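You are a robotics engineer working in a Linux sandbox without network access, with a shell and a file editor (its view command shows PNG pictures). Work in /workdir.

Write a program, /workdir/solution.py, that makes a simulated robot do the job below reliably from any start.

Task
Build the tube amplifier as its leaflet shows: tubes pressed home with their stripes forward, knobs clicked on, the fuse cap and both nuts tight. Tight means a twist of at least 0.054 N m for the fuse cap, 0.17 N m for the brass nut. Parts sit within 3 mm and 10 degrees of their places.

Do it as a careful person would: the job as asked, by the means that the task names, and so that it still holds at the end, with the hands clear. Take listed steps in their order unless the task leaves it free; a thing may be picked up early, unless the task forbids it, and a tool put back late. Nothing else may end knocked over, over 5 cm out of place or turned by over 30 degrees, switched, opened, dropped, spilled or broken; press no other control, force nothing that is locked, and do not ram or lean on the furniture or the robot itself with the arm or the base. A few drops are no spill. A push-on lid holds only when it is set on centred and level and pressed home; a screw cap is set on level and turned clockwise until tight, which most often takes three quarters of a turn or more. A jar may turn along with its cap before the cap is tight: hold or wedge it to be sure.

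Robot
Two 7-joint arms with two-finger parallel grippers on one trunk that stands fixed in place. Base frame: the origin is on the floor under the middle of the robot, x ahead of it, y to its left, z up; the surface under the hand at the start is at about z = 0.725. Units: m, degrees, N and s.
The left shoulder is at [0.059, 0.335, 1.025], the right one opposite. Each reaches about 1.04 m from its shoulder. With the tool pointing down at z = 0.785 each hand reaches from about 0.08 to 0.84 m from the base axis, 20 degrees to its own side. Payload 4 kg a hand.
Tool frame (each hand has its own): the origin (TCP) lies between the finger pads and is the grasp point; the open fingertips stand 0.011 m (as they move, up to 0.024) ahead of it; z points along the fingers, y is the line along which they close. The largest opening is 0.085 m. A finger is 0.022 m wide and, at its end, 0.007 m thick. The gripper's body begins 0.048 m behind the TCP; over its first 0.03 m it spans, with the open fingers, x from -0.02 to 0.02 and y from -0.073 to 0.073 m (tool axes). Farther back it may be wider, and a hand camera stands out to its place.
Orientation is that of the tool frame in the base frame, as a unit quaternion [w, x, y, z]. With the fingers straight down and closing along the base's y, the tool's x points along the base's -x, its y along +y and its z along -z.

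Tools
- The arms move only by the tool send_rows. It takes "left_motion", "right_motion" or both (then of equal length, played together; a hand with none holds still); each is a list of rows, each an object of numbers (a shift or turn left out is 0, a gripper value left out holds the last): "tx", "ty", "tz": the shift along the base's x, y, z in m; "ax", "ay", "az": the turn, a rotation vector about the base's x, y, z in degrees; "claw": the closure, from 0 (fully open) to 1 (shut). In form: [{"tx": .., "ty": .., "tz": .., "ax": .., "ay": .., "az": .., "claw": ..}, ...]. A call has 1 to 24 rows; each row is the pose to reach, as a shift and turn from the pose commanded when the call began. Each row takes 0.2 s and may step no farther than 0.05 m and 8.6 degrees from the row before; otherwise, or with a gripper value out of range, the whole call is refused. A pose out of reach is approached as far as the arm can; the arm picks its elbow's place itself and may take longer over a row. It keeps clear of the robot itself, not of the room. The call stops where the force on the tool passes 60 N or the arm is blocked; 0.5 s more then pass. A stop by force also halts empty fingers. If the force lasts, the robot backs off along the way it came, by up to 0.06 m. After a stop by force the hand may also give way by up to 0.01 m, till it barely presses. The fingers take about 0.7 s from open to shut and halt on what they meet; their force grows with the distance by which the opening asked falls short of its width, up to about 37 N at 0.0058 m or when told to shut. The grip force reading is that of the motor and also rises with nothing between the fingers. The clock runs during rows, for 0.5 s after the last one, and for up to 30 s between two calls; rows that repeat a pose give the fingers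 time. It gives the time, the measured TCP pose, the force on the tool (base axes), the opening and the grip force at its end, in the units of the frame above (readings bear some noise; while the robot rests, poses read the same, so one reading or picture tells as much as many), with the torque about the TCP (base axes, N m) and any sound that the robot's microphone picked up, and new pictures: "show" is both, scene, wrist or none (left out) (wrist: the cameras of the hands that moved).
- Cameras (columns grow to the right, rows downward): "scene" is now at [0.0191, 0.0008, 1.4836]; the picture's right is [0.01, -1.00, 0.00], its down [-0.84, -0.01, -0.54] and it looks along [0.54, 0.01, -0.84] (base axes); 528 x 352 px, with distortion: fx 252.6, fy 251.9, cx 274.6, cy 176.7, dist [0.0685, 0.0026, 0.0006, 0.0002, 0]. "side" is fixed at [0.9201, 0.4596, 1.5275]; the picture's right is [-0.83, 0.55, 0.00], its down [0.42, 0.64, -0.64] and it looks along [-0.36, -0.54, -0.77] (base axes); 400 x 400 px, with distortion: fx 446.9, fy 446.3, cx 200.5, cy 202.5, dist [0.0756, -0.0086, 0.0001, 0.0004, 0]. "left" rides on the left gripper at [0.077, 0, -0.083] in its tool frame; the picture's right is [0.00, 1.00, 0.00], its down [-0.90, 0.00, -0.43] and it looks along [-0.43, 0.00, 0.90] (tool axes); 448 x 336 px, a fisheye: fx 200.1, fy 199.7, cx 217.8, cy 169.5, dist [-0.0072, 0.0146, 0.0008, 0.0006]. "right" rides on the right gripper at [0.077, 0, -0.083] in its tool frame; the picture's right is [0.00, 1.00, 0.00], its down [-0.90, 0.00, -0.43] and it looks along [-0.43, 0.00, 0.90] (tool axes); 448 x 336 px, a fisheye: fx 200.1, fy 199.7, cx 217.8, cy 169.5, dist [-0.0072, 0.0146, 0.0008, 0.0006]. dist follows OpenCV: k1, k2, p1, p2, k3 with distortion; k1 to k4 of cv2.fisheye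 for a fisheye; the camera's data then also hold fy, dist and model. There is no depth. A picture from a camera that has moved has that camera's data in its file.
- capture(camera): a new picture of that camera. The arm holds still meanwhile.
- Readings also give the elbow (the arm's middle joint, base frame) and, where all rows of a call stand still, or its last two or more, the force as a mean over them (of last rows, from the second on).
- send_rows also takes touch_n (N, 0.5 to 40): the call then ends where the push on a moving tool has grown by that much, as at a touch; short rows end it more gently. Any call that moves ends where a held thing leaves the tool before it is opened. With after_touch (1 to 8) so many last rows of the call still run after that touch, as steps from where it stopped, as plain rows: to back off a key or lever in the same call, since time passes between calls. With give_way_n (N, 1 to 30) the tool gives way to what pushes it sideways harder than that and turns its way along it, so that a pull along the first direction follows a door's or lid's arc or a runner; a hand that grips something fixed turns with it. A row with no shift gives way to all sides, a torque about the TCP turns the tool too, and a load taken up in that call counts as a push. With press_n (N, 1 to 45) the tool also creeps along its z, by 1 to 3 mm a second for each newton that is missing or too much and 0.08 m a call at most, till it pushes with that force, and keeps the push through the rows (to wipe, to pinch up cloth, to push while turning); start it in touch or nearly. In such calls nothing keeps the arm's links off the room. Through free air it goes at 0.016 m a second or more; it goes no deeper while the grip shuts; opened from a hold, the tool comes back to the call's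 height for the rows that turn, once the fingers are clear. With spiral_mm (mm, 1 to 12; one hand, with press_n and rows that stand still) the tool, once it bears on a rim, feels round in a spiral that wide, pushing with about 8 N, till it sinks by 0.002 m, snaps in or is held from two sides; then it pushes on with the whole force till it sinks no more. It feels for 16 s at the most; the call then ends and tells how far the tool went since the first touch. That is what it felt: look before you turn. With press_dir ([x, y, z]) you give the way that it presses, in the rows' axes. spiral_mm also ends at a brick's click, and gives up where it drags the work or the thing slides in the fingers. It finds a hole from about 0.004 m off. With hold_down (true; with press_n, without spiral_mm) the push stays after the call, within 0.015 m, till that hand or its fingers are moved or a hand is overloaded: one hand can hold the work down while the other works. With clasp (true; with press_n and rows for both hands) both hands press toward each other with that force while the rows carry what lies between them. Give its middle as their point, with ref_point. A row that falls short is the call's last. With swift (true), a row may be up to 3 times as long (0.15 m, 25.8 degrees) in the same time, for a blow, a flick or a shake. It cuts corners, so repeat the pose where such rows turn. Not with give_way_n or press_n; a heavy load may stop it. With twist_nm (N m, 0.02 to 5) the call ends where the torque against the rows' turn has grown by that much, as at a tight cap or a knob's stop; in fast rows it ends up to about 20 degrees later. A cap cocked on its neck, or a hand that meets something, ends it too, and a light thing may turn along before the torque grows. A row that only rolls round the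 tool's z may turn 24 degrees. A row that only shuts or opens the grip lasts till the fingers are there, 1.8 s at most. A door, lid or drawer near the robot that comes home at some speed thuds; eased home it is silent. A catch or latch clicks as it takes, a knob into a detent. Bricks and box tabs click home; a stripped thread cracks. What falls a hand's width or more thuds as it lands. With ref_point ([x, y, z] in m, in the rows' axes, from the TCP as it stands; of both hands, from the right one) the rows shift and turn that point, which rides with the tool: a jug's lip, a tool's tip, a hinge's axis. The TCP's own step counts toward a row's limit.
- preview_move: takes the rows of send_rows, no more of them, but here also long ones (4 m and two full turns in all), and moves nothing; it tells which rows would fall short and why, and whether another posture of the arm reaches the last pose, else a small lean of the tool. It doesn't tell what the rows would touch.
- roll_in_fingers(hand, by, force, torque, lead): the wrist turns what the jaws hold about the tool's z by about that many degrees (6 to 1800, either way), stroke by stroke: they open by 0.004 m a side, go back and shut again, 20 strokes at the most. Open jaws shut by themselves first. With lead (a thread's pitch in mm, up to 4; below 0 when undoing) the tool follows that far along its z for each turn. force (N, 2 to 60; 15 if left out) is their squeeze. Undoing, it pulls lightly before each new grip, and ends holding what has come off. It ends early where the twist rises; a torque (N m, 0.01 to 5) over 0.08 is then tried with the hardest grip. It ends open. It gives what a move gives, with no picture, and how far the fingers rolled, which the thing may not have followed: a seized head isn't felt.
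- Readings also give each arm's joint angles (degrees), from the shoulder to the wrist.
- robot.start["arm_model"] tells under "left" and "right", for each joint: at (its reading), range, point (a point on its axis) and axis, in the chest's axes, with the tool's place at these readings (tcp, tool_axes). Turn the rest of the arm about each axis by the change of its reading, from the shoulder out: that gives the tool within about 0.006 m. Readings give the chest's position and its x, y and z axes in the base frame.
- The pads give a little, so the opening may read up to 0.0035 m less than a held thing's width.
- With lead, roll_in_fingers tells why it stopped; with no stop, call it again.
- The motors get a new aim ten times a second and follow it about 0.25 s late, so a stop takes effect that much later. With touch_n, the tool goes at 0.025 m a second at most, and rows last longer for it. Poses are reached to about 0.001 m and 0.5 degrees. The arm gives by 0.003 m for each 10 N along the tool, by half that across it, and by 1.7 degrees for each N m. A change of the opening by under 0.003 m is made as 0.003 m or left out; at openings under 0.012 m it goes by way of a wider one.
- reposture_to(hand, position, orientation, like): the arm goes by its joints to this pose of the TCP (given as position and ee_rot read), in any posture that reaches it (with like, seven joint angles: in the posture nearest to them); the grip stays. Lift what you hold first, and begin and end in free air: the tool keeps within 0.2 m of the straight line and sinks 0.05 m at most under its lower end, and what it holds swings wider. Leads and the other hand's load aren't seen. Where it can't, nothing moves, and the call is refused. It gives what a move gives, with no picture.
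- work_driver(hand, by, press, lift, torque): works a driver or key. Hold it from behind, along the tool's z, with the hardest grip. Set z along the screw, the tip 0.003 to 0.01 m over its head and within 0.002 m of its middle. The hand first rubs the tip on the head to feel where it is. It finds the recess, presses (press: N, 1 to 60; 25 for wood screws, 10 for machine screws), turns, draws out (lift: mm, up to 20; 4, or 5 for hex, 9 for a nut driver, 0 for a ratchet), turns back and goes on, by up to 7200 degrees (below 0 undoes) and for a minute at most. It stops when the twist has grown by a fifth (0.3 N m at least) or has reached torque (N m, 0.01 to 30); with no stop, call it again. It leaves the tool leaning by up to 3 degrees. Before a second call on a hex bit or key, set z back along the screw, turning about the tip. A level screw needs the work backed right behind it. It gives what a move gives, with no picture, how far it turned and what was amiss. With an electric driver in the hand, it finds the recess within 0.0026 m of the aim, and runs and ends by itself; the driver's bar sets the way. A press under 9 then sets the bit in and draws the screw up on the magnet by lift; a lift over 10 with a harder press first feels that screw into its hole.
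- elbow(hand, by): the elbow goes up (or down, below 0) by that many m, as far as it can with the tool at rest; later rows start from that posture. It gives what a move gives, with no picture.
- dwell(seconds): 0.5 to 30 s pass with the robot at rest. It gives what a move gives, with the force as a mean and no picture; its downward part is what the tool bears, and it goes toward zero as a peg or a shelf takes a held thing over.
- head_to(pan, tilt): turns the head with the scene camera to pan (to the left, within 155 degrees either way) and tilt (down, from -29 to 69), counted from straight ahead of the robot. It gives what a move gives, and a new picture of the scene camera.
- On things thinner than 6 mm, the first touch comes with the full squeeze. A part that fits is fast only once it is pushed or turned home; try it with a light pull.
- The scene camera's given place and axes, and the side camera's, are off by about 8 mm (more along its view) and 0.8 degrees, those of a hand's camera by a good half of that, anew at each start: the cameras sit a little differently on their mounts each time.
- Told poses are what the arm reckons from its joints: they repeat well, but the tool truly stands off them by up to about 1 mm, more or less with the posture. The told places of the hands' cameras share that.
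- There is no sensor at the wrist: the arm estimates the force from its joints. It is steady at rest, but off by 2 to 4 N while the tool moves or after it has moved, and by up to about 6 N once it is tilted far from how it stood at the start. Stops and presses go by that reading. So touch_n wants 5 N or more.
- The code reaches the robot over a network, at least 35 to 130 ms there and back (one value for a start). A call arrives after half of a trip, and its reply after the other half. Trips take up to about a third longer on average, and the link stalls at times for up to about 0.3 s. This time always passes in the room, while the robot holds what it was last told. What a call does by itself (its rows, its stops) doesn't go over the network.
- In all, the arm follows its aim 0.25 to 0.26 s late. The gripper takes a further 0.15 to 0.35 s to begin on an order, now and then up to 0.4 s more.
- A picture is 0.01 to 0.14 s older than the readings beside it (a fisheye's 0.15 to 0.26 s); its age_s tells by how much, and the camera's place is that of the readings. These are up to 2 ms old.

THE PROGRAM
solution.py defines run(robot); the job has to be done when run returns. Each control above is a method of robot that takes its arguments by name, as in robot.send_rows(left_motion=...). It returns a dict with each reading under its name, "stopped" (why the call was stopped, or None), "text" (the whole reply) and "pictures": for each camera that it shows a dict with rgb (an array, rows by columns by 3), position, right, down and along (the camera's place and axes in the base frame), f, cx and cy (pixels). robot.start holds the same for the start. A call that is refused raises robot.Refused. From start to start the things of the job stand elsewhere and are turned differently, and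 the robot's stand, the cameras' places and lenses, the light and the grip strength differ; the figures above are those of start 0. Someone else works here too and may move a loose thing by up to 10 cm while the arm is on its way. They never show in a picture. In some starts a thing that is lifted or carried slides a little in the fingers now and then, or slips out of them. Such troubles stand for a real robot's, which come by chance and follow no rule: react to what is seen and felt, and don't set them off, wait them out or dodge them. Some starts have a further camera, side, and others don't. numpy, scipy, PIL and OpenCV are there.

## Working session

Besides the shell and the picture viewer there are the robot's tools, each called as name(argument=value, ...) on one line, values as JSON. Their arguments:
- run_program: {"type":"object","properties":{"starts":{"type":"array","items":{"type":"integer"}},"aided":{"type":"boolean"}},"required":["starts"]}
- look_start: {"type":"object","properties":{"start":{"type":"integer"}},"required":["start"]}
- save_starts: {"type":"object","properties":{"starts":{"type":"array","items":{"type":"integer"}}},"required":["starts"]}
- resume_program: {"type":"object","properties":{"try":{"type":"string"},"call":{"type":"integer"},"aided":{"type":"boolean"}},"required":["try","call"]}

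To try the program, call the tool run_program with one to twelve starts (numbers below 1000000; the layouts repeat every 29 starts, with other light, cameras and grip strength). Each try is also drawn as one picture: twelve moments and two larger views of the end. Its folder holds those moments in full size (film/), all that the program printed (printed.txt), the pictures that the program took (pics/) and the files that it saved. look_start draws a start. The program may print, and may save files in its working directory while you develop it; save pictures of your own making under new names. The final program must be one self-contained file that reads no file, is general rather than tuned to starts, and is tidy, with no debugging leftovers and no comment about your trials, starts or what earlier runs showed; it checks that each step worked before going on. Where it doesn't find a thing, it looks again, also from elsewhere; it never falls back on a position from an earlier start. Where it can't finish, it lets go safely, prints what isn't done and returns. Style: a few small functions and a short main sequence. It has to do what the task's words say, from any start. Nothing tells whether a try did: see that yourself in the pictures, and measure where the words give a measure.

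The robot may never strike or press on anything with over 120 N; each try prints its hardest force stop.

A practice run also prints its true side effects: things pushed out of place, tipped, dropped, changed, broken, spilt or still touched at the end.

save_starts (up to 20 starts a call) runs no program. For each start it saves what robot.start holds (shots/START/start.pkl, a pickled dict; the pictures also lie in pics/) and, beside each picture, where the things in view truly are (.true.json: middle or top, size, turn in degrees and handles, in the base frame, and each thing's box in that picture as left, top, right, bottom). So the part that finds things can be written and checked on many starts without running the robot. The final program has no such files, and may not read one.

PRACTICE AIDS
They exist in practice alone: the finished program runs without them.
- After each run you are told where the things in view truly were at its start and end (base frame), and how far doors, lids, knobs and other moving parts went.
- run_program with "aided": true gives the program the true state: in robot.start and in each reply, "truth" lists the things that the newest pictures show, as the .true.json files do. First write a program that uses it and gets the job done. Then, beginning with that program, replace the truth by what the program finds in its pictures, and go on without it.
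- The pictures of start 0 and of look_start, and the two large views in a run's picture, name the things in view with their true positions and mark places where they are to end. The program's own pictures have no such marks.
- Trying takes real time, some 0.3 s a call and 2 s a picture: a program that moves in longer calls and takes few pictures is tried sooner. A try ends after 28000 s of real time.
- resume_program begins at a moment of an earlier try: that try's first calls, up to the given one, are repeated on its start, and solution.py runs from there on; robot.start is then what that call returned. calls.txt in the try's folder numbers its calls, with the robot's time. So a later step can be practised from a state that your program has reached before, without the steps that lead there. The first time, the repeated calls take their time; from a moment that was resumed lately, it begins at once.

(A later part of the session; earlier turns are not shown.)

```bash
cd /workdir && cat src/h_hold.py src/g_cell.py
```

```text
class Seat:
    """Where a part is to sit, in the chassis's frame: the height of its foot, that at which the foot first meets its
    place, and how much of the way down it is screwed."""

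    def __init__(self, kind, name, place, height, rim, thread=0.0):
        self.kind, self.name, self.foot, self.drop, self.thread = kind, name, np.r_[place[:2], height], rim - height, thread
        self.spins = [0] if kind in TUBES else range(0, 360, 15 if kind.round else 180)

    def part(self, spin=0):
        return Part(self.kind, self.foot + UP * self.kind.height / 2, turn(UP, spin))

    def solids(self):
        if self.kind is LARGE_TUBE:
            return [post(self.foot, radius, height) for radius, height in ((0.019, 0.071), (0.016, 0.081), (0.0133, 0.097))]
        part = self.part()
        return [Solid(part.at, part.axes, part.kind.size / 2 - 0.0012 * (self.kind is SMALL_TUBE), part.kind.round)]


class Hold(Part):
    """A part's pose in the tool's frame. width is what lies between the fingers, style tells where they are on it."""

    def __init__(self, kind, at, axes, width, style):
        super().__init__(kind, at, axes)
        self.width, self.style = width, style

    @property
    def lean(self):
        """The tool's tilt when the part is upright."""
        return angle_about(Y, self.axes[:, 2], -UP)

    def posed(self, at, axes):
        return Hold(self.kind, at, axes, self.width, self.style)

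    def spun(self, degrees):
        return self.posed(self.at, self.axes @ turn(UP, degrees))

    def tool_for(self, part):
        axes = part.axes @ self.axes.T
        return part.at - axes @ self.at, axes


ANY_LEAN, TOP_LEAN = range(-180, 180, 10), range(-30, 31, 10)
FUSE_LEAN, BASE_LEAN, GLASS_LEAN = ([side * lean for side in (-1, 1) for lean in range(least, most + 1, 10)]
                                    for least, most in ((40, 130), (70, 130), (60, 90)))
# Ways to grip, in mm: style, width, height over the foot, how far the fingertips reach past that point, leans.
GRIPS = {
    COVER: [('top', 42, 26, (8, 0), ANY_LEAN), ('long', 74, 20, (8, 0, -8), ANY_LEAN)],
    FUSE: [('top', 6, 28, (3.5,), TOP_LEAN), ('side', 6, 29, (1.5,), FUSE_LEAN)],
    CAP: [('top', 20, 11, (5, 2, -1), ANY_LEAN)],
    SMALL_TUBE: [('top', 28.8, 55, (8,), TOP_LEAN), ('base', 31, 21, (9, 4, 2), BASE_LEAN), ('glass', 28.8, 50, (8, 4, 2), GLASS_LEAN)],
    LARGE_TUBE: [('top', 38, 60, (9,), TOP_LEAN), ('base', 31, 21, (9, 4, 2), BASE_LEAN), ('glass', 38, 58, (9, 4, 2), GLASS_LEAN)],
    SPACER: [('top', 15.5, 24, (6, 3, 0), ANY_LEAN)],
    PLATE: [('top', 56, 2.5, (5, 1.5), range(-35, 36, 5))],
    NUT: [('top', 22.5, 6, (4, 1.5, -1), ANY_LEAN)],
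    KNOB: [('top', 24, 9, (5, 2, -1), ANY_LEAN)],
}
STAGING, PASSING = 2.0, 1.2


@cache
def holds(kind):
    """Pairs (cost, hold) for all the ways to grip a kind of part, but for their spin about its axis."""
    found = []
    for style, width, height, depths, leans in GRIPS[kind]:
        for depth, lean, aside in product(depths, leans, (-0.048, -0.027, 0.027, 0.048) if kind is PLATE else (0,)):
            axes = down(0, lean).T @ turn(UP, 90 * (style == 'long'))
            at = UP * (tip_ahead(width / 1000) - depth / 1000) + axes @ [aside, 0, kind.height / 2 - height / 1000]
            found.append((0.08 * (depths[0] - depth) + 1.5 * (abs(aside) > 0.04), Hold(kind, at, axes, width / 1000, style)))
    return found


def spins(hold):
    return [hold.spun(spin) for spin in range(0, 360, 15 if hold.kind.round else 180)]


def cheapest(choices, extra):
    """Of rows (cost, ...), the one whose cost with extra(...) added is least. extra is asked only where it matters."""
    best = (np.inf, None)
    for cost, *rest in sorted(choices, key=lambda choice: choice[0]):
        if cost >= best[0]:
            break
        best = min(best, (cost + extra(*rest), rest), key=lambda choice: choice[0])
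    return best


def stretch(arm, pose, way):
    """The cost to the arm of a pose and of the way out of it."""
    tilt = angle_between(pose[1][:, 2], -UP)
    return np.inf if tilt > 62 else (tilt / 45) ** 2 + (arm.strain(*pose) + arm.strain(pose[0] + way, pose[1])) / 2


def crowding(pose, opening, way, solids, least=0.0):
    """The cost of what comes near the hand at a pose and on the way out of it; what is fixed must leave the least gap."""
    gaps = clearances(hand_balls(opening), [(pose[0] + share * way, pose[1]) for share in (0, 0.15, 0.4, 0.7, 1)], solids).min(0)
    if any(gap < least and not solid.loose for gap, solid in zip(gaps, solids)):
        return np.inf
    return np.sum(np.clip(1 - gaps / 0.004, 0, 2.5) ** 2)


def clutter(pose, opening, views):
    """The cost of the fingers standing where no view shows bare floor, and more so where all show cloth."""
    balls = hand_balls(opening)
    points = placed(balls[balls[:, 2] > -0.035], *pose)[None, :, :3]
    floor, cloth = (np.array([view.sample(points, material_map(view, name)) for view in views]) for name in ('floor', 'cloth'))
    hidden = 1 - np.array([view.sample(points, view.clear) for view in views])
    costs = 6 * np.clip((hidden - floor).min(0), 0, 1) + 25 * np.clip((hidden + cloth).min(0), 0, 1)
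    return np.mean(costs * (points[..., 2] < 0.79))


def seat_plan(arm, hold, seat):
    """The cost of setting a part that is so held on its seat, and the best spin for it there."""
    cell, way = arm.cell, UP * (seat.drop + 0.015)
    if abs(hold.lean) > (52 if seat.kind is FUSE else 36) or hold.style not in ('top', 'side'):
        return np.inf, None
    poses = {spin: hold.tool_for(seat.part(spin).moved(cell.chassis)) for spin in seat.spins}
    solids = cell.obstacles()
    cost, best = cheapest([(stretch(arm, pose, way) + abs(hold.lean) / 40, spin) for spin, pose in poses.items()],
                          lambda spin: crowding(poses[spin], hold.width + 0.006, way, solids))
    return cost, best and best[0]


def free_spots(cell, count):
    """The best places on the bare table before the mat."""
    grid, bare = cell.table
    room = np.min([solid.distance(grid + UP * 0.015) for solid in cell.obstacles()], 0)
    score = np.minimum(room, 0.11) + 0.05 * np.minimum(bare, 0) - 0.25 * np.hypot(grid[..., 0] - 0.42, 0.5 * grid[..., 1])
    spots = []
    for _ in range(count):
        spots.append(grid.reshape(-1, 3)[score.argmax()])
        score -= np.linalg.norm(grid - spots[-1], axis=2) < 0.1
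    return spots


def table_plan(arm, hold, spots):
    """The cost of laying a part that is so held on the table, upright if it can stand, and the tool's pose for that."""
    solids, choices = arm.cell.obstacles(), []
    for quarter in (0,) if hold.kind is PLATE else (-1, 1) if hold.kind in TUBES + (FUSE,) else (-1, 0, 1):
        level = wrap(hold.lean - 90 * quarter)
        for spot, azimuth, tilt in product(spots, range(0, 360, 20), {level, np.clip(level, -35, 50)}):
            axes, topple = down(azimuth, tilt), (tilt != level) * (8 + abs(tilt - level) / 10)
            hull = (hold.at + hold.kind.hull @ hold.axes.T) @ axes.T
            at = np.r_[(spot - axes @ hold.at)[:2], spot[2] - hull[:, 2].min()]
            choices.append((stretch(arm, (at, axes), UP * 0.03) + 2.5 * STAGING * abs(quarter) + topple, (at, axes), at + hull))

    def hindrance(pose, hull):
        blocked = min(solid.distance(hull).min() for solid in solids) < 0.01
        return np.inf if blocked else crowding(pose, hold.width + 0.012, -0.04 * pose[1][:, 2], solids + arm.cell.ground())

    cost, best = cheapest(choices, hindrance)
    return cost, best and best[0]


class Prospects:
    """What it costs, from each way of holding a part, to get it to its seat."""

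    def __init__(self, cell, seat):
        self.seat, self.spots = seat, free_spots(cell, 2)
        upright = [hold for _, hold in holds(seat.kind) if abs(hold.lean) < 36]
        self.least = {arm: cheapest([(abs(hold.lean) / 40, each) for hold in upright
                                     for each in (spins(hold) if seat.kind in TUBES else [hold])],
                                    lambda hold: seat_plan(arm, hold, seat)[0])[0] for arm in cell.arms}

    def direct(self, arm, hold):
        return seat_plan(arm, hold, self.seat)[0]

    def staged(self, arm, hold):
        return STAGING + table_plan(arm, hold, self.spots)[0] + min(self.least.values())

    def passed(self, arm, hold):
        """By passing a tube from hand to hand."""
        if hold.style == 'base':
            return PASSING + self.least[arm.other] + 2 * (hold.lean < 0) * (hold.lean > -100)
        return 2 * PASSING + self.least[arm]


def way_out(hold, axes):
    """The shift that takes the open fingers off a part."""
    behind = tip_ahead(hold.width) - (hold.at + hold.kind.hull @ hold.axes.T)[:, 2].min()
    return -axes[:, 2] * np.clip(behind + 0.015, 0.04, 0.07)


def pick_plan(cell, part, views, seat):
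    """The best arm, hold and opening to take a part with, and whether it has to go by way of the table."""
    prospects, kind = Prospects(cell, seat), part.kind
    on_edge = abs(cell.ground()[1].distance(np.r_[part.at[:2], MAT_Z - 0.009]) + 0.001) < 0.016 and part.at[2] < MAT_Z + kind.height / 2 - 0.002
    steady = kind in TUBES + (COVER, FUSE, PLATE) or (part.tilt < 12 and not (on_edge and part.at[2] > TABLE_Z + kind.height / 2 + 0.002))
    solids, choices, failures = cell.ground() + cell.obstacles(but=part), [], cell.failures(part)
    ends = [part] + [Part(kind, part.at, part.axes @ turn(X, 180))] * (kind in SYMMETRIC)

    @cache
    def onward(arm, hold, spun):
        direct = prospects.direct(arm, spun) if steady else np.inf
        if kind in TUBES:
            direct = min(direct, prospects.passed(arm, hold))
        return min((direct, False), (staged(arm, hold) if direct > STAGING else np.inf, True))

    staged = cache(prospects.staged)
    for arm, end, (cost, hold) in product(cell.arms, ends, holds(kind)):
        for spun in spins(hold):
            pose = spun.tool_for(end)
            if pose[1][2, 2] < -0.45 and (effort := stretch(arm, pose, UP * 0.03)) < np.inf:
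                doubt = sum(max(5 * np.sum(axes * pose[1]) - 13.5, 0) + 0.2 * cell.random.random() for axes in failures)
                choices += [(cost + effort + doubt + narrow, arm, hold, spun, end, min(hold.width + play, MAX_OPENING))
                            for play, narrow in ((0.02, 0), (0.009, 0.6))]

    def hindrance(arm, hold, spun, end, opening):
        pose = spun.tool_for(end)
        cost = crowding(pose, opening, way_out(hold, pose[1]), solids, -0.002 * min(len(failures), 2))
        return cost if cost == np.inf else cost + clutter(pose, opening, views) + onward(arm, hold, spun if kind in TUBES else hold)[0]

    _, best = cheapest(choices, hindrance)
    if not best:
        cell.failed_grips.append((part.at, np.eye(3)))
        raise Trouble(f'no way to grip the {kind.name}')
    arm, hold, spun, end, opening = best
    return arm, spun, spun.tool_for(end), opening, onward(arm, hold, spun if kind in TUBES else hold)[1]


class Cell:
    """The robot, and what is known of the work in front of it."""

    def __init__(self, robot, seats):
        self.robot, self.reply, self.snaps, self.random = robot, robot.start, 0, np.random.default_rng(0)
        self.arms = Arm(self, 'left'), Arm(self, 'right')
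        self.mat = self.chassis = self.table = self.unsure = None
        self.seats, self.fitted, self.parts, self.failed_grips = list(seats), [], [], []
        self.strayed, self.searches, self.troubles = set(), 0, 0

    @property
    def wall(self):
        return self.mat[0][1] - 0.58 if self.mat else -0.5

    def ground(self):
        return [solid.moved(self.mat) for solid in GROUND]

    def amplifier(self):
        return [solid.moved(self.chassis) for solid in chassis_solids() + self.fitted]

    def tops(self):
        return [solid for solid in self.amplifier() if not solid.cylinder]

    def floors(self):
        """What a loose part may rest on."""
        return self.ground() + [solid.moved(self.mat) for solid in PLATE_RESTS + RACK_TOP] + self.tops()

    def obstacles(self, but=None):
        fixtures = [solid.moved(self.mat) for solid in ROOM + PLATE_RESTS + [RACK, FUSE_STAND]]
        return fixtures + self.amplifier() + [part.solid() for part in self.parts if part is not but]

    def in_the_way(self):
        if not self.chassis:
            return GROUND[:1]
        return self.ground() + self.obstacles() + [solid.moved(self.mat) for solid in CLUTTER]

    def screens(self, point):
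        """What may hide a point from a camera."""
        solids = self.amplifier() + [part.solid() for part in self.parts if part.kind.height > 0.03 and part.merit > 0.75]
        return [solid for solid in solids if 0.002 < solid.distance(point) < 0.1]

    def off_limits(self, kind):
        """Where no loose part of this kind can be; on the chassis only if one has strayed from a hand."""
        solids = OFF_LIMITS + [LEAFLET_FOOT] * (kind in TUBES)
        return [solid.moved(self.mat) for solid in solids] + [OVER_DECK.moved(self.chassis)] * (kind not in self.strayed)

    def in_sight(self, view, point):
        """Whether a point lies in the picture with nothing known in front of it."""
        way = point + np.arange(0.008, 0.11, 0.005)[:, None] * unit(view.pose()[0] - point)
        balls = np.vstack([placed(carried_balls(arm), arm.at, arm.axes) for arm in self.arms if arm.hold] or [np.zeros((0, 4))])
        return (view.shows(point) and all(solid.distance(way).min() > 0.002 for solid in self.amplifier()[1:])
                and np.all(np.linalg.norm(way[:, None] - balls[:, :3], axis=2) > balls[:, 3]))

    def failures(self, part):
        """The tool's axes in the grips that have failed about where a part is."""
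        return [axes for place, axes in self.failed_grips if apart(part.at, place) < 0.02]

    def wanted(self, kind):
        return sum(seat.kind is kind for seat in self.seats)


def picture(arm):
    hands = np.vstack([placed(hand_balls(each.opening), each.at, each.axes) for each in arm.cell.arms])
    return studied(arm.capture(), arm.whites, hands)


def go_look(arm, target, distance, **wishes):
    """Bring the camera to where it shows the target, if there is such a place."""
    pose = viewpoint(arm, target, distance, **wishes)
    try:
        if pose:
            travel(arm, *pose)
    except Trouble:
        arm.line(*raised(arm, arm.aim, arm.aim[0][2] + 0.05))
        return False
    return bool(pose)


def nearer_arm(cell, point):
    return cell.arms[int(point[1] < 0)]


def outward(arm, point):
    return angle_about(UP, X, (point - arm.shoulder) * [1, 1, 0])


def find_mat(views, near, reach, yaws, cell):
    def pattern(x, y):
        outside = np.maximum(np.abs(x) - 0.14, np.abs(y) - 0.27)
        return -np.tanh(outside / cell) * (np.abs(outside) < 6 * cell)

    grid = plane_grid(np.r_[near[:2], MAT_Z], np.eye(3), reach + 0.31, reach + 0.31, cell)
    _, at, yaw = match_pattern(mosaic(views, grid, 'mat'), grid, pattern, 0.31, yaws)
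    return at * [1, 1, 0], turn(UP, yaw)


def overview(cell, pan=0):
    """Find the chassis and the mat roughly, with the head's camera."""
    for arm in cell.arms:
        park(arm)
    cell.reply = cell.robot.head_to(pan=pan, tilt=50)
    view, middle = View(cell.reply['pictures']['scene'], np.zeros(6)), np.array([0.58, 0, 0])
    chassis = search_chassis(view, middle, 0.24, range(0, 360, 4), 0.004)
    studied(view, [deck_colour([view], chassis)] * 2, np.zeros((0, 4)))
    cell.chassis, cell.mat = chassis, cell.mat or find_mat([view], middle, 0.22, range(-20, 21, 2), 0.005)


def view_chassis(cell, arms):
    """Views of the chassis from several sides."""
    views = []
    for arm in arms:
        for turned, slant, aside in ((-115, 28, 0.04), (-60, 12, -0.05), (180, 22, 0), (60, 12, 0.05), (115, 28, -0.04)):
            azimuth = outward(arm, cell.chassis[0]) + turned * arm.side
            if go_look(arm, cell.chassis[0] + aside * heading(azimuth + 90), 0.21, azimuth=azimuth, slant=slant):
                views.append((arm.capture(), arm, placed(hand_balls(arm.opening), arm.at, arm.axes)))
    return views


def place_chassis(cell, views, mounts=()):
    """Fit the chassis to near views; tell whether they bear it out."""
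    yaw = angle_about(UP, X, cell.chassis[1][:, 0])
    poses = [search_chassis(view, cell.chassis[0], 0.035, yaw + np.arange(-8, 9, 2), 0.002) for view in views]
    for reach in (0.005, 0.0025, 0.0025):
        marks, counts = zip(*[chassis_marks(view, pose, reach, cell.in_sight) for view, pose in zip(views, poses)])
        cell.chassis, agreeing = fit_chassis(views, marks, cell.chassis, [0.05, 0.05, 0.1, 0.03, 0.03, 0.01], mounts)
        poses = [cell.chassis] * len(views)
    return agreeing > 0.45 * sum(counts)


def touch_deck(arm):
    """The height of the chassis's origin, felt with closed fingertips."""
    spot = arm.cell.chassis[1] @ [0.03, 0.045, 0]
    at = arm.cell.chassis[0] + spot + UP * tip_ahead(0)
    axes = min((down(azimuth) for azimuth in range(0, 360, 30)), key=lambda axes: arm.strain(at, axes))
    preset(arm, 0)
    travel(arm, at + UP * 0.015, axes)
    if not arm.touch(at - UP * 0.008, 0.002):
        raise Trouble('the chassis is not where it seemed to be')
    height = arm.at[2] - tip_ahead(0) - spot[2]
    arm.line(at + UP * 0.04)
    return height


def calibrate(cell, attempt):
    """Find the chassis exactly, and with it how the hands' cameras sit and see colours. Gives the views."""
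    for arm in cell.arms:
        arm.mount[:] = 0
    overview(cell, pan=(0, 15, -15)[attempt])
    cell.parts = stored_parts(cell)
    shots, mounts = view_chassis(cell, cell.arms), [arm.mount for arm in cell.arms]
    views = [view for view, _, _ in shots]
    if not place_chassis(cell, views, mounts):
        raise Trouble('the chassis was not found')
    marks = [chassis_marks(view, cell.chassis, 0.0025, cell.in_sight)[0] for view in views]
    felt = np.r_[cell.chassis[0][:2], touch_deck(cell.arms[1])], cell.chassis[1]
    cell.chassis, _ = fit_chassis(views, marks, felt, [0.02, 0.02, 0.02, 0.01, 0.01, 0.0003], mounts)
    for arm in cell.arms:
        arm.whites = find_whites([view for view, taker, _ in shots if taker is arm], cell.chassis, cell.mat)
    return [studied(view, arm.whites, balls) for view, arm, balls in shots]


def track_chassis(cell, view):
    """Follow small shifts of the chassis; tell whether it is still about where it was."""
    pose = cell.chassis
    for reach in (0.005, 0.0025):
        marks, count = chassis_marks(view, pose, reach, cell.in_sight)
        pose, agreeing = fit_chassis([view], [marks], pose, [0.001, 0.001, 0.015, 0.002, 0.002, 0.0002])
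    if agreeing >= max(0.45 * count, 8):
        cell.chassis = pose
    return agreeing >= 0.3 * count or count < 12


def likely_places(cell, views, kind, sign, grids, known, count):
    """Of so many blobs with a sign of this kind of part, rows (place, views of it), the likeliest first."""
    deck, tried = cell.amplifier()[0], []
    places = [blob for grid in grids[:-1] for blob in blobs(views, sign, grid, known + [deck])]
    if kind in cell.strayed:
        places += [blob for blob in blobs(views, sign, grids[-1], known) if deck.distance(blob[1]) < 0.011]
    for strength, point in sorted(places, key=lambda blob: -blob[0]):
        if len(tried) < count and all(apart(point, other) > 0.014 for _, other, _ in tried):
            near = best_views(views, point, 3, cell.screens(point))
            colours = colour_match(kind, *resting_poses(kind, point, 0.008, cell.floors(), sign[2], 200), near)[1].max()
            tried.append((colours + 0.3 * strength, point, near))
    return [row[1:] for row in sorted(tried, key=lambda row: -row[0])]


def spot_parts(cell, views, kinds, near, reach, most):
    """Note the parts of these kinds that the views show within reach (x, y) of a point, trying so many places for each."""
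    found, fixed = list(cell.parts), cell.amplifier()[1:]
    grids = [np.float32(plane_grid(np.r_[near[:2], z], np.eye(3), *reach, 0.003)) for z in (0.739, 0.749, 0.759, 0.769, 0.781)]
    for kind, sign in [(kind, sign) for kind in kinds for sign in kind.signs]:
        sure = [part for part in found if part.merit > 0.75]
        known = fixed + cell.off_limits(kind) + [part.solid() for part in sure if part.kind.size.max() > 0.07]
        for point, seen_in in likely_places(cell, views, kind, sign, grids, known, 4 * most)[:most]:
            if not any(part.kind is kind and part.merit > 0.75 and part.solid().distance(point) < 0.008 for part in found):
                found.append(fit_part(kind, seen_in, point, 0.01, cell.floors(), sign[2]))
    cell.parts = []
    for part in sorted(found, key=lambda part: -part.merit - 0.35 * (part.kind.size.max() > 0.07)):
        rivals = [other.solid() for other in cell.parts if other.kind is part.kind or other.merit > 0.75]
        if (part.merit > 0.45 or part.examined) and all(solid.distance(part.at) > 0.003 for solid in fixed + cell.off_limits(part.kind) + rivals):
            cell.parts.append(part)


def survey(cell, wander=0.0):
    """Look over the table; with wander, from other places than before."""
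    views = []
    for arm in cell.arms[::-1]:
        preset(arm, MAX_OPENING)
        for x, y, turned in ((-0.24, 0.12, 100), (-0.1, 0.29, 110), (0.1, 0.3, 150), (0.15, 0.16, 200), (0, 0.22, 260)):
            target = cell.mat[0] + [x, y * arm.side, MAT_Z] + wander * cell.random.uniform(-0.06, 0.06, 3) * [1, 1, 0]
            azimuth = outward(arm, target) + turned * arm.side + wander * cell.random.uniform(-90, 90)
            views += [picture(arm)] if go_look(arm, target, 0.26, azimuth=azimuth, slant=15) else []
    return views


def stored_parts(cell):
    """The parts for which the mat has a rest, as if they stood there."""
    parts = [Part(kind, np.array([x, y, 0.7386 + kind.height / 2]), np.eye(3))
             for kind, x in ((SMALL_TUBE, 0.02), (LARGE_TUBE, 0.105)) for y in (0.18, 0.243)]
    parts += [Part(FUSE, FUSE_STAND.at + UP * 0.01, np.eye(3), 0.8), Part(PLATE, np.array([0.095, 0, 0.7495]), turn(UP, 90), 0.8)]
    return [part.moved(cell.mat) for part in parts]


def note_parts(cell, views):
    cell.parts = [part if part.merit else settle(part.kind, part.at[None], part.axes[None], best_views(views, part.at, 4, []), cell.floors())
                  for part in stored_parts(cell)]
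    spot_parts(cell, views, [COVER, SMALL_TUBE, LARGE_TUBE, NUT, KNOB, CAP, SPACER], cell.mat[0], (0.33, 0.45), 7)


def take_stock(cell, views):
    """Find the mat exactly by its edges and its rack, the parts on and round it, and where the table before it is bare."""
    views = views + survey(cell)
    cell.mat = find_mat(views, cell.mat[0], 0.035, angle_about(UP, X, cell.mat[1][:, 0]) + np.arange(-3, 3.1, 0.5), 0.0015)
    guess = RACK.moved(cell.mat)
    rack = polish(Part(TUBE_RACK, guess.at, guess.axes), best_views(views, guess.at, 4, []), np.array([0.004, 0.004, 0]))
    cell.mat = cell.mat[0] + rack.at - guess.at, cell.mat[1]
    grid = plane_grid(cell.mat[0] + [-0.25, 0, TABLE_Z], np.eye(3), 0.08, 0.28, 0.02)
    cell.table = grid, ndimage.minimum_filter(mosaic(views, grid, 'floor'), 3)
    note_parts(cell, views)


def alike(cell, kind):
    """The kinds still to be fitted that could be taken for this one."""
    group = next((group for group in ((KNOB, CAP), TUBES) if kind in group), [kind])
    return [other for other in group if other is kind or cell.wanted(other)]


def refit(cell, guess, views):
    """The part that near views show best at the place of a guess."""
    if guess.kind is FUSE and apart(guess.at, FUSE_STAND.moved(cell.mat).at) < 0.008:
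        at = evolve(scorer(STAND, views, cell.ground(), 1.2), guess.at[None], np.eye(3)[None], 0.003, 0, 7, 1)[0][0]
        return Part(FUSE, at, np.eye(3), rated(FUSE_END, at, np.eye(3), views).merit)
    sign = guess.kind.signs[0][2] * (guess.kind in TUBES)
    near = guess.at + guess.axes[:, 2] * sign / 1000
    part = max((fit_part(kind, views, near, 0.012, cell.floors(), sign, guess) for kind in alike(cell, guess.kind)), key=lambda p: p.merit)
    if part.kind is COVER:
        ways = [Part(COVER, part.at, part.axes @ turn(X, angle), part.merit) for angle in (0, 90, 180, 270)]
        part = max(ways, key=lambda way: mouth_shows(way, views) + 0.3 * 0.85 ** cell.troubles * (way.tilt < 45))
    if part.kind is KNOB and pointer_shows(part, -1, views) > pointer_shows(part, 1, views):
        part.axes = part.axes @ turn(X, 180)
    if part.kind in SYMMETRIC and part.tilt > 90:
        part.axes = part.axes @ turn(X, 180)
    if part.kind in TUBES:
        part.axes = frame(part.axes[:, 2], -Y)
    if part.kind is PLATE and abs(part.axes[2, 1]) < 0.14:
        part.axes = frame(cross(part.axes[:, 0], cross(UP, part.axes[:, 0])), part.axes[:, 0])
    return part


def examine(cell, guess):
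    """Look closely at a guess from three sides, two of them those that tell which way up it lies; look round it if it is poor."""
    arm, distance = nearer_arm(cell, guess.at), min(0.15 + 0.5 * guess.kind.size.max(), 0.22)
    screens = cell.screens(guess.at)
    preset(arm, MAX_OPENING)
    views = [picture(arm)] if go_look(arm, guess.at, distance, slant=8, screens=screens) else []
    telling = guess.axes[:, 2 if guess.kind.round else 1 + (45 < guess.tilt < 135)]
    azimuth = angle_about(UP, X, telling) + 90 * (guess.kind in TUBES) if abs(telling[2]) < 0.8 else outward(arm, guess.at) + 100
    for turned in sorted((0, 180), key=lambda turned: -heading(azimuth + turned) @ arm.axes[:, 0]):
        if go_look(arm, guess.at, distance, azimuth=azimuth + turned, slant=36, unlike=views, screens=screens):
            views.append(picture(arm))
    cell.parts.remove(guess)
    part = refit(cell, guess, views) if views else None
    if part and part.merit > 0.3 and all(solid.distance(part.at) > 0 for solid in cell.off_limits(part.kind)):
        part.examined = True
        cell.parts = [other for other in cell.parts if part.solid().distance(other.at) > 0 or other.merit > 0.58 > part.merit] + [part]
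    if part and (part.merit < 0.58 or not part.examined):
        spot_parts(cell, views, alike(cell, guess.kind), guess.at, (0.13, 0.13), 3)
    return part, views


def locate(cell, kind):
    """A loose part of this kind, closely seen, and the views of it. The longer the search, the poorer a find may be."""
    def promise(part):
        on_top = min(top.distance(part.at) for top in cell.tops()) < part.kind.size.max() / 2 + 0.003 and part.at[2] > DECK_Z
        home = RACK.moved(cell.mat).at if kind in TUBES else cell.mat[0]
        return part.merit + on_top - 0.5 * apart(part.at, home) - 0.2 * len(cell.failures(part)) - 0.45 * (part.kind is not kind)

    def will_do(part):
        return part in cell.parts and part.kind is kind and part.merit > least

    for search, least in enumerate((0.58, 0.4, 0.35, 0.3)):
        for _ in range(5):
            guesses = [part for part in cell.parts if will_do(part) or part.kind in alike(cell, kind) and not part.examined]
            if guesses and promise(guess := max(guesses, key=promise)) > 0.3 - 0.3 * search:
                part, views = examine(cell, guess)
                if will_do(part):
                    return part, views
        if search < 3 and cell.searches < 8:
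            cell.searches += 1
            spot_parts(cell, survey(cell, 1.0), alike(cell, kind), cell.mat[0], (0.4, 0.52), 10)
    raise Trouble(f'no {kind.name} was found')
```

```bash
cd /workdir && cat src/f_parts.py
```

```text
# Colours as log red/green, log blue/green and log green against the top plate's colour: mean, then spread.
TONES = {
    'mat': [(-0.47, -0.10, -0.8, 0.06, 0.05, 0.4), (-0.17, -0.17, -0.7, 0.12, 0.05, 0.35)],
    'wood': [(0.11, -0.18, -0.25, 0.03, 0.045, 0.25), (0.17, -0.28, -0.5, 0.035, 0.05, 0.3), (0.2, -0.38, -1.1, 0.04, 0.08, 0.3)],
    'plain': [(0.0, 0.0, 0.0, 0.035, 0.04, 0.22)],
    'cloth': [(0.56, -0.42, -0.9, 0.05, 0.06, 0.2), (0.62, -0.54, -1.4, 0.06, 0.09, 0.35), (0.35, -0.33, -0.7, 0.1, 0.07, 0.25)],
    'black': [(-0.04, 0.11, -1.1, 0.04, 0.04, 0.35), (0.02, 0.02, -1.5, 0.05, 0.05, 0.35), (0.05, -0.14, -2.1, 0.15, 0.11, 0.4)],
    'steel': [(-0.035, 0.11, -0.2, 0.035, 0.05, 0.4), (0.0, 0.04, -0.7, 0.035, 0.05, 0.35)],
    'brass': [(0.22, -0.98, -0.55, 0.05, 0.13, 0.35), (0.25, -1.3, -1.5, 0.17, 0.22, 0.45), (0.06, -0.65, 0.05, 0.08, 0.17, 0.16)],
    'orange': [(0.52, -0.51, -0.55, 0.05, 0.07, 0.22), (0.58, -0.66, -1.1, 0.06, 0.12, 0.3)],
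    'red': [(0.77, 0.01, -1.2, 0.09, 0.05, 0.2), (0.55, 0.04, -0.9, 0.11, 0.05, 0.2), (0.86, -0.15, -1.8, 0.13, 0.12, 0.35)],
    'brown': [(0.4, -0.16, -1.35, 0.06, 0.07, 0.22), (0.24, 0.0, -0.9, 0.07, 0.05, 0.26), (0.48, -0.3, -1.85, 0.07, 0.09, 0.3)],
}
# For each material, the tones that speak for it and those that speak against it.
MATERIALS = {
    'black': ('black', 'mat wood plain cloth red brown'), 'steel': ('steel', 'mat wood plain cloth black'),
    'brass': ('brass', 'mat wood cloth'), 'orange': ('orange', 'wood brass brown red black'),
    'red': ('red', 'wood cloth brown black'), 'brown': ('brown', 'wood cloth red black mat'),
    'white': ('steel plain', 'mat wood cloth black'), 'grey': ('black steel', 'mat wood cloth red'),
    'mat': ('mat', 'wood plain cloth black'), 'floor': ('mat wood plain', 'cloth black brass red brown'),
    'cloth': ('cloth', 'mat wood black brass red brown'),
}


def find_whites(views, chassis, mat):
    """The colour that the top plate shows and, judged by the mat, the one that it would show if it were not overexposed."""
    points, shown = plane_grid(mat[0] + UP * MAT_Z, mat[1], 0.12, 0.25, 0.01), deck_colour(views, chassis)
    colours = np.concatenate([view.sample(points)[view.shows(points)] for view in views]) + 4
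    green = colours[colours[:, 1] > 1.15 * colours[:, 0]]
    if len(green) < 20:
        raise Trouble('the mat was not found')
    white = np.median(green, 0) * np.exp([1.25, 0.8, 0.92])
    return np.float32([shown, np.maximum(white * max(1, (shown[2] + 4) / white[2]) - 4, shown)])


def evidence(view, whites, hidden):
    """For each material a map from -1000 (something else) to 1000, one above the other; 0 where the picture is hidden."""
    smooth, (shown, white) = cv2.GaussianBlur(view.rgb, (0, 0), 0.7), whites
    smooth += (white - shown) * np.clip(10 * (smooth / shown)[..., [1, 1, 2]] - 9, 0, 1) + 4
    red, green, blue = np.log(smooth / (white + 4)).transpose(2, 0, 1)
    features, grain = (red - green, blue - green, green), (1.5 / smooth[..., 1]) ** 2
    density = dict.fromkeys(TONES, 0)
    for name, tones in TONES.items():
        for tone in tones:
            variances = [spread ** 2 + grain for spread in tone[3:]]
            distance = sum((f - mean) ** 2 / v for f, mean, v in zip(features, tone, variances))
            density[name] += (1 + distance / 12) ** -7.5 / np.sqrt(np.prod(variances, 0))
    odds = [[sum(density[name] for name in names.split()) for names in sides] for sides in MATERIALS.values()]
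    maps = [cv2.GaussianBlur((pro - con - 3) / (pro + con + 3) * ~hidden, (0, 0), 1.0) for pro, con in odds]
    return np.int16(1000 * np.vstack(maps))


def hidden_by(view, balls):
    """Which pixels lie outside the lens's circle or behind the balls (x, y, z, radius)."""
    outside = np.hypot(*(np.indices(view.rgb.shape[:2]) - view.centre[::-1, None, None])) > 212
    hidden, (at, axes) = np.uint8(outside & view.fisheye), view.pose()
    for ball, pixel in zip(balls, view.project(balls[:, :3])):
        distance = np.linalg.norm(ball[:3] - at)
        if (ball[:3] - at) @ axes[:, 2] > max(0.3 * distance, ball[3]):
            cv2.circle(hidden, np.round(pixel).astype(int), int(view.focal[0] * np.arcsin(ball[3] / distance) + 2), 1, -1)
    return hidden > 0


def edge_map(view, hidden):
    """The edges of a picture, as vectors of length up to 1 whose angle is twice that of the edge's normal."""
    logs = np.log(cv2.GaussianBlur(view.rgb, (0, 0), 0.7) + 14)
    slope = cv2.Scharr(logs, -1, 1, 0) / 32 + 1j * cv2.Scharr(logs, -1, 0, 1) / 32
    doubled = (slope ** 2).mean(2) + 2 * ((slope - slope.mean(2, keepdims=True)) ** 2).mean(2)
    strength = np.sqrt(np.abs(doubled)).astype(np.float32)
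    doubled *= ~hidden / (strength + 1e-6) / (cv2.dilate(strength, np.ones((5, 5))) + 0.03)
    return doubled.astype(np.complex64)


def studied(view, whites, balls):
    """The view, with its maps of materials, of edges and of what the balls leave clear."""
    hidden = hidden_by(view, balls)
    view.evidence, view.edges, view.clear = evidence(view, whites, hidden), edge_map(view, hidden), np.float32(~hidden)
    return view


def turned_surface(profile, step):
    """Rows (point, normal times area) of a profile of pairs (radius, height) that is turned about z."""
    rows = []
    for (r0, z0), (r1, z1) in zip(profile, profile[1:]):
        count = max(round(np.hypot(r1 - r0, z1 - z0) / step), 1)
        for share in (np.arange(count) + 0.5) / count:
            radius, z = r0 + share * (r1 - r0), z0 + share * (z1 - z0)
            around = max(round(2 * np.pi * radius / step), 4)
            area = 2 * np.pi * radius / around / count
            rows += [np.r_[radius * out + z * UP, (out * (z1 - z0) - UP * (r1 - r0)) * area]
                     for out in map(heading, (np.arange(around) + share) * 360 / around)]
    return np.array(rows)


def turned_lines(profile, creases=True):
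    """Rows (point, direction times length, the normals on both sides, whether it shows off the outline too)."""
    rows, spans = [], list(zip(profile, profile[1:]))
    for angle in range(0, 360, 15):
        out, normals = heading(angle), []
        for (r0, z0), (r1, z1) in spans:
            normals.append(out * (z1 - z0) - UP * (r1 - r0))
            sides = [heading(angle + half) * (z1 - z0) - UP * (r1 - r0) for half in (-7.5, 7.5)]
            count, run = int(np.ceil(abs(z1 - z0) / 5)), out * (r1 - r0) + UP * (z1 - z0)
            rows += [np.r_[out * r0 + UP * z0 + run * (i + 0.5) / count, run / count, *sides, 0] for i in range(count)]
        rows += [np.r_[out * r + UP * z, cross(UP, out) * r * np.radians(15), before, after, creases]
                 for (r, z), before, after in zip(profile[1:], normals, normals[1:])]
    return np.array(rows)


def drum(radius, low, high):
    return [(0, low), (radius, low), (radius, high), (0, high)]


def body(material, radius, low, high, step, weight=1.0):
    """Patches (surface, material, weight) that ask for a material in a cylinder, and for none of it just outside."""
    smaller = radius * (radius + high - low) / (radius + 4) / (radius + high - low + 12)
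    return [(turned_surface(drum(radius, low, high), step), material, 1.7 * weight),
            (turned_surface(drum(radius + 4, low - 4, high + 4), 1.3 * step), material, -1.45 * smaller * weight)]


def circle(radius, z):
    """The line of a circle on an end face."""
    return turned_lines([(radius + 1, z), (radius, z), (radius - 1, z)][::1 if z > 0 else -1])


def box_model(size, step):
    """The surface and the lines of a box."""
    surface, lines = [], []
    for axis in range(3):
        u, v, w = np.roll(np.diag(size), -axis, 0)
        along, across = ((np.arange(n) + 0.5) / n - 0.5 for n in np.ceil(np.linalg.norm([u, v], axis=1) / step))
        surface += [np.r_[a * u + b * v + side * w / 2, side * cross(u, v) / len(along) / len(across)]
                    for a in along for b in across for side in (-1, 1)]
        lines += [np.r_[a * u + i * v / 2 + j * w / 2, u / len(along), i * v, j * w, 1]
                  for a in along for i in (-1, 1) for j in (-1, 1)]
    return np.array(surface), np.array(lines)


class Kind:
    """A kind of part, given in mm. Its frame lies in its middle, with z up as it is built in.
    signs (material, radius, height on its axis) are the blobs by which it is first noticed."""

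    def __init__(self, name, size, signs, patches, lines, hull=None):
        self.name, self.size, self.signs, self.round = name, np.array(size) / 1000, signs, size[0] == size[1]
        self.width, self.height = self.size[1:]
        self.surface = np.vstack([surface for surface, _, _ in patches]).astype(np.float32)
        self.material = np.concatenate([[list(MATERIALS).index(m)] * len(s) for s, m, _ in patches])
        self.weight = np.concatenate([[w] * len(s) for s, _, w in patches]).astype(np.float32)
        self.lines = np.vstack(lines).astype(np.float32)
        rings = hull or [(size[0] / 2, -size[2] / 2), (size[0] / 2, size[2] / 2)]
        self.hull = (np.array([r * heading(a) + z * UP for r, z in rings for a in range(0, 360, 24)]) / 1000 if self.round
                     else np.array([[x, y, z] for x in np.linspace(-1, 1, 11) for y in (-1, 1) for z in (-1, 1)]) * self.size / 2)


def cover_kind():
    surface, lines = box_model([74, 42, 40], 7)
    return Kind('cover', (74, 42, 40), [('red', 22, 0)], [(surface, 'red', 1.3), (box_model([84, 52, 50], 9)[0], 'red', -0.5)], [lines])


def tube_kind(name, width, height, base, glass):
    foot, top = -height / 2, height / 2
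    glass = [(r, foot + z) for r, z in glass]
    patches = [(turned_surface(drum(15.5, foot + 12.4, foot + 31.4)[:3], 6), base, 1.7),
               (turned_surface(drum(19.5, foot + 9, foot + 31.4)[:3], 7), base, -0.85),
               (turned_surface(drum(6, foot + 40, top - 19)[1:3], 5), 'black', 1.7),
               (turned_surface(drum(11, foot + 42, top - 21)[1:3], 7), 'black', -0.55),
               (turned_surface(glass[-4:], 5), 'grey', 1.2), (turned_surface(drum(7, foot + 2, foot + 12)[:3], 6), 'grey', 0.4)]
    lines = [turned_lines(drum(15.5, foot + 12.4, foot + 31.4)), turned_lines(glass, False),
             turned_lines([(6.3, foot + 41), (6.3, top - 19)]), turned_lines([(0, foot), (3.5, foot + 1), (3.5, foot + 4)], False)]
    return Kind(name, (width, width, height), [(base, 14, foot + 22), ('black', 9, 10)], patches, lines,
                [(4, foot), (15.5, foot + 12.4), (15.5, foot + 31.4)] + glass[1:-1])


def plate_kind():
    surface, lines = box_model([258, 56, 5], 7)
    holes = [(side * x, radius) for side in (-1, 1) for x, radius in ((22, 17.5), (64, 21.3), (117, 3.4))]
    through = np.any([np.hypot(surface[:, 0] - x, surface[:, 1]) < radius for x, radius in holes], 0)
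    patches = [(surface[~through], 'steel', 1.5), (surface[through], 'steel', -0.5), (box_model([268, 66, 5], 12)[0], 'steel', -0.4)]
    return Kind('guard plate', (258, 56, 5), [('steel', 22, 0)], patches,
                [lines] + [circle(radius, z) + np.eye(13)[0] * x for x, radius in holes for z in (-2.5, 2.5)])


COVER = cover_kind()
FUSE = Kind('fuse', (6, 6, 32), [('white', 6, 0)],
            body('white', 3, -16, 16, 2.5) + [(turned_surface(drum(11, -22, 22), 6), 'white', -0.25)], [turned_lines(drum(3, -16, 16))])
FUSE_END = Kind('fuse', (6, 6, 32), [], body('white', 3, 10, 16, 2), [turned_lines(drum(3, 10, 16)), turned_lines([(2.9, -2), (2.9, 10)])])
STAND = Kind('stand', (18, 18, 32), [], body('mat', 9, -16, -4, 4, -1), [turned_lines(drum(9, -16, -4)), FUSE_END.lines])
CAP = Kind('fuse cap', (20, 20, 20), [('orange', 6, 10), ('black', 10, 0)], body('black', 9.8, -10, 10, 4)
           + [(turned_surface([(6.5, 10), (0, 10)], 3), material, weight) for material, weight in (('black', -1.7), ('orange', 1.3))],
           [turned_lines(drum(9.8, -10, 10)), circle(6.2, 10)])
SMALL_TUBE = tube_kind('small tube', 32, 77, 'brown', [(14.3, 33), (14.3, 66), (11.5, 73), (5, 77), (0, 77.5)])
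LARGE_TUBE = tube_kind('large tube', 38, 98, 'black', [(14, 33), (18.3, 50), (19, 64), (13.3, 83), (12.8, 88), (11.5, 93), (6, 98), (0, 98.5)])
SPACER = Kind('spacer', (15, 15, 34), [('white', 7, 0)], body('white', 7.5, -17, 17, 3.5),
              [turned_lines(drum(7.5, -17, 17)), circle(3, 17), circle(3, -17)])
PLATE = plate_kind()
NUT = Kind('nut', (22, 22, 12), [('brass', 10, 0)], body('brass', 11, -6, 6, 4),
           [turned_lines(drum(11, -6, 6)), circle(2.8, 6), circle(2.8, -6)])
KNOB = Kind('knob', (24, 24, 17), [('black', 11, 0)], body('black', 11.8, -8.5, 8.5, 4), [turned_lines(drum(11.8, -8.5, 8.5))])
TUBE_RACK = Kind('rack', RACK.half * 2000, [], [(box_model(RACK.half * 2000, 7)[0], 'mat', -1)], [box_model(RACK.half * 2000, 7)[1]])
TUBES, SYMMETRIC = (SMALL_TUBE, LARGE_TUBE), (FUSE, SPACER, PLATE, NUT)
FASTENED = TUBES + (KNOB, CAP, NUT)


class Part:
    """A part and its pose. merit tells how well pictures bore it out: about 1 as a rule, and about 0.5 or less for a mistake."""

    def __init__(self, kind, at, axes, merit=0.0):
        self.kind, self.at, self.axes, self.merit, self.examined = kind, at, axes, merit, False

    @property
    def tilt(self):
        return angle_between(self.axes[:, 2], UP)

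    def moved(self, pose):
        return Part(self.kind, pose[0] + pose[1] @ self.at, pose[1] @ self.axes, self.merit)

    def solid(self):
        return Solid(self.at, self.axes, self.kind.size / 2, self.kind.round, loose=True)


def colour_match(kind, places, frames, views):
    """For each pose, how much area (mm², mean of the views) has the part's colours, and what share of its area that is."""
    places, frames, normals = places.astype(np.float32), frames.astype(np.float32), kind.surface[:, 3:]
    points = places[:, None] + kind.surface[:, :3] / 1000 @ frames.transpose(0, 2, 1)
    area = whole = 0
    for view in views:
        towards = unit(view.pose()[0] - places).astype(np.float32)
        facing = np.einsum('nij,ni->nj', frames, towards) @ normals.T
        weights = np.maximum(facing, 0) * kind.weight
        if kind is SPACER:
            skyward = 2 * facing * (frames[:, 2] @ normals.T) / (normals ** 2).sum(1) - towards[:, 2:]
            weights *= np.clip(0.5 + skyward, 0, 1)
        uv, rows = view.project(points), len(view.rgb)
        row = np.clip(uv[..., 1], 0, rows - 1) + (rows * kind.material).astype(np.float32)
        area = area + (weights * cv2.remap(view.evidence, uv[..., 0], row, cv2.INTER_LINEAR)).sum(1) / 1000
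        whole = whole + np.abs(weights).sum(1)
    return area / len(views), area / (whole + 1e-9)


def edge_match(kind, places, frames, views):
    """For each pose, what length (mm, mean of the views) of the part's lines shows as edges, and what share that is."""
    lines, length, whole = kind.lines, 0, 0
    for view in views:
        eye = np.einsum('nij,ni->nj', frames, view.pose()[0] - places).astype(np.float32) * 1000
        first, second = (eye @ n.T > (n * lines[:, :3]).sum(1) for n in (lines[:, 6:9], lines[:, 9:12]))
        pose, line = np.nonzero((first != second) | (first & (lines[:, 12] > 0)))
        ends = np.stack([lines[line, :3], lines[line, :3] + lines[line, 3:6] / 10], 1) / 1000
        uv = view.project((places[pose, None] + ends @ frames[pose].transpose(0, 2, 1)).astype(np.float32))
        run = (uv[:, 1] - uv[:, 0]) @ [1, 1j] * (10 / view.focal[0] * np.linalg.norm(eye, axis=1))[pose]
        seen = ndimage.map_coordinates(view.edges, uv[:, 0, ::-1].T, order=1)
        length = length + np.bincount(pose, -(seen * np.conj(run) ** 2).real / (np.abs(run) + 1e-6), len(places))
        whole = whole + np.bincount(pose, np.abs(run), len(places))
    return length / len(views), length / (whole + 1e-9)


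def afloat(kind, places, frames, floors):
    """For each pose, the gap between the part and what it would rest on; below 0 where it is sunk in."""
    points = places[:, None] + kind.hull @ frames.transpose(0, 2, 1)
    reach = np.linalg.norm(places - places[0], axis=1).max() + kind.size.max() / 2
    near = [floor for floor in floors if floor.distance(np.r_[places[0, :2], floor.at[2]]) < reach]
    return np.min([floor.distance(points).min(1) for floor in near or floors], 0)


def evolve(score, places, frames, shift, twist, rounds, keep):
    """Improve the poses by random shifts and turns (spreads along the base's axes) that shrink from round to round."""
    random, scores = np.random.default_rng(0), score(places, frames)
    for step in 0.62 ** np.arange(rounds):
        best = np.argsort(-scores)[:keep]
        size = (len(best), 240 // keep, 3)
        steps = step * random.uniform(0.2, 1.3, size[:2] + (1,))
        places = places[best, None] + random.normal(size=size) * shift * steps * (np.arange(size[1]) > 0)[:, None]
        turns = random.normal(size=size) * np.radians(twist) * steps * (np.arange(size[1]) > 0)[:, None]
        frames = Rotation.from_rotvec(turns.reshape(-1, 3)).as_matrix().reshape(size + (3,)) @ frames[best, None]
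        scores = score(places.reshape(-1, 3), frames.reshape(-1, 3, 3)).reshape(size[:2])
        pick = np.arange(len(best)), scores.argmax(1)
        places, frames, scores = places[pick], frames[pick], scores[pick]
    return places, frames


def rated(kind, at, axes, views):
    poses = kind, at[None], axes[None], views
    usual = 0.8 if kind in TUBES + (FUSE_END, SPACER) else 1.12
    return Part(kind, at, axes, (colour_match(*poses)[1][0] + 1.3 * edge_match(*poses)[1][0]) / usual)


def scorer(kind, views, floors, lines):
    """A function that scores poses by their colours, by their lines with this weight, and by how they rest."""
    area = kind.size.max() * kind.width * 1e6

    def score(places, frames):
        askew = np.abs(frames[:, 2, 2]) * np.sqrt(1 - np.minimum(frames[:, 2, 2] ** 2, 1))
        doubt = 0.25 * np.tanh(np.abs(afloat(kind, places, frames, floors)) / 0.005) ** 1.5 + 0.06 * np.minimum(askew / 0.2, 1)
        doubt += 0.01 * (1 - frames[:, 2, 2]) + 0.3 * (frames[:, 2, 2] < -0.5) * (kind in TUBES)
        total = colour_match(kind, places, frames, views)[0] / area - doubt
        return total + lines * edge_match(kind, places, frames, views)[0] / np.sqrt(area) if lines else total

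    return score


def settle(kind, places, frames, views, floors):
    """The best pose near these."""
    places, frames = evolve(scorer(kind, views, floors, 0.6), places, frames, 0.002, 7, 3, min(len(places), 16))
    places, frames = evolve(scorer(kind, views, floors, 1.2), places, frames, 0.001, 4, 5, min(len(places), 3))
    best = scorer(kind, views, floors, 1.2)(places, frames).argmax()
    return rated(kind, places[best], frames[best], views)


def resting_poses(kind, near, reach, floors, height, count):
    """Random poses of such a part on the floors, with the point at this height on its axis near a place."""
    random = np.random.default_rng(1)
    tilts = random.choice([0, 0, 0, 90, 90, 90, 90, 180, 20, 35, 55, 75, 105, 150], count)
    angles = np.c_[random.uniform(0, 360, count), tilts, random.choice([0, 90], count)]
    frames = Rotation.from_euler('ZYZ', angles, degrees=True).as_matrix()
    places = near + random.normal(size=(count, 3)) * [reach / 2, reach / 2, 0] - frames[:, :, 2] * height / 1000
    places[:, 2] = near[2] + kind.height
    for _ in range(4):
        places[:, 2] -= afloat(kind, places, frames, floors)
    return places, frames


def fit_part(kind, views, near, reach, floors, height=0, guess=None):
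    """The best pose of such a part, lying anyhow with the point at this height on its axis near a place."""
    places, frames = resting_poses(kind, near, reach, floors, height, 1200)
    places, frames = evolve(scorer(kind, views, floors, 0), places, frames, reach / 3, 14, 3, 16)
    if guess:
        places[-1], frames[-1] = guess.at, guess.axes
    return settle(kind, places, frames, views, floors)


def polish(part, views, shift):
    """The part, shifted a little so that its lines lie on the edges in the views."""
    def score(places, frames):
        return edge_match(part.kind, places, frames, views)[0]

    return Part(part.kind, evolve(score, part.at[None], part.axes[None], shift, 0, 4, 1)[0][0], part.axes)


def material_map(view, material):
    return np.split(view.evidence, len(MATERIALS))[list(MATERIALS).index(material)] / np.float32(1000)


def mosaic(views, grid, material):
    """The evidence for a material at a grid of points, mostly from the nearest views."""
    total = weight = 0
    for view in views:
        nearness = (3 * np.linalg.norm(grid - view.pose()[0], axis=-1)) ** -6
        total = total + nearness * view.sample(grid, material_map(view, material))
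        weight = weight + nearness * view.sample(grid, view.clear)
    return (total / (weight + 0.003)).astype(np.float32)


def blobs(views, sign, grid, known):
    """Places (strength, point) of a level grid where there is a blob of a material, and none of the known solids."""
    material, radius, _ = sign
    free = np.all([solid.distance(grid * [1, 1, 0] + UP * solid.at[2]) > 0.004 for solid in known], 0)
    image = np.where(free, mosaic(views, grid, material), np.float32(-0.6))
    strength = cv2.GaussianBlur(image, (0, 0), radius / 5) - cv2.GaussianBlur(image, (0, 0), radius / 1.5)
    tops = (strength == cv2.dilate(strength, np.ones((7, 7)))) & (strength > 0.2) & free
    steps = [np.round(1.25 * radius * heading(angle)[:2]).astype(int) for angle in range(0, 180, 10)]
    ridge = np.max([np.minimum(np.roll(strength, step, (0, 1)), np.roll(strength, -step, (0, 1))) for step in steps], 0)
    return list(zip((strength - 0.8 * np.maximum(ridge, 0))[tops], grid[tops]))


def best_views(views, point, count, screens):
    """A few near views that show the point from different sides, past the screens."""
    def cost(view):
        way = view.pose()[0] - point
        around = point + np.array([[heading(a) * 0.012 for a in range(0, 360, 60)]])
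        alike = sum(max(0, 1 - angle_between(way, other.pose()[0] - point) / 35) for other in chosen)
        hidden = 1 - view.sample(around, view.clear).mean() + 0.3 * screened(point, view.pose()[0], screens)
        return np.linalg.norm(way) + 0.15 * alike + hidden

    chosen = []
    for _ in range(min(count, len(views))):
        view = min((view for view in views if view not in chosen), key=cost)
        chosen += [view] if cost(view) < 0.8 or not chosen else []
    return chosen


def pointer_shows(knob, end, views):
    """Above 0 where this end (1 or -1) of a knob shows a white pointer, below 0 where it shows none."""
    spokes = np.array([[heading(a) * r for r in np.arange(0.004, 0.0095, 0.001)] for a in range(0, 360, 6)])
    face = knob.at + (spokes + UP * end * KNOB.height / 2) @ knob.axes.T
    total = 0
    for view in views:
        facing = unit(view.pose()[0] - knob.at) @ knob.axes[:, 2] * end
        light = np.median(np.log(view.sample(face)[..., 2] + 10), 1)
        streak = light - np.maximum(np.roll(light, 6), np.roll(light, -6))
        total += max(facing - 0.3, 0) * view.sample(face, view.clear).mean() * np.clip(streak.max() - 0.25, -0.2, 0.4)
    return total


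def mouth_shows(cover, views):
    """How plainly the cover's lower face shows a light rim round a shaded hollow: about 0.5 if it does, else about 0.1."""
    face, signs = plane_grid(cover.at - cover.axes[:, 2] * 0.0205, cover.axes, 0.044, 0.028, 0.001), [0]
    for view in views:
        way = unit(face[28, 44] - view.pose()[0]) @ cover.axes
        if way[2] > 0.25 and view.sample(face, view.clear).mean() > 0.9:
            red, green, _ = view.sample(face).transpose(2, 0, 1)
            paint, light = np.log(np.maximum(red - green, 0) + 10), np.log(red[14:43, 22:67] + 8)
            profiles = np.median(paint[:, 19:70], 1), np.median(paint[18:39], 0)
            rims = [np.max(side[4:12] - side[8:16]) for profile in profiles for side in (profile, profile[::-1])]
            signs.append(np.median(rims) + max(np.sign(way[1]) * (np.median(light[-8:]) - np.median(light[:8])), 0) / 2)
    return max(signs)
```

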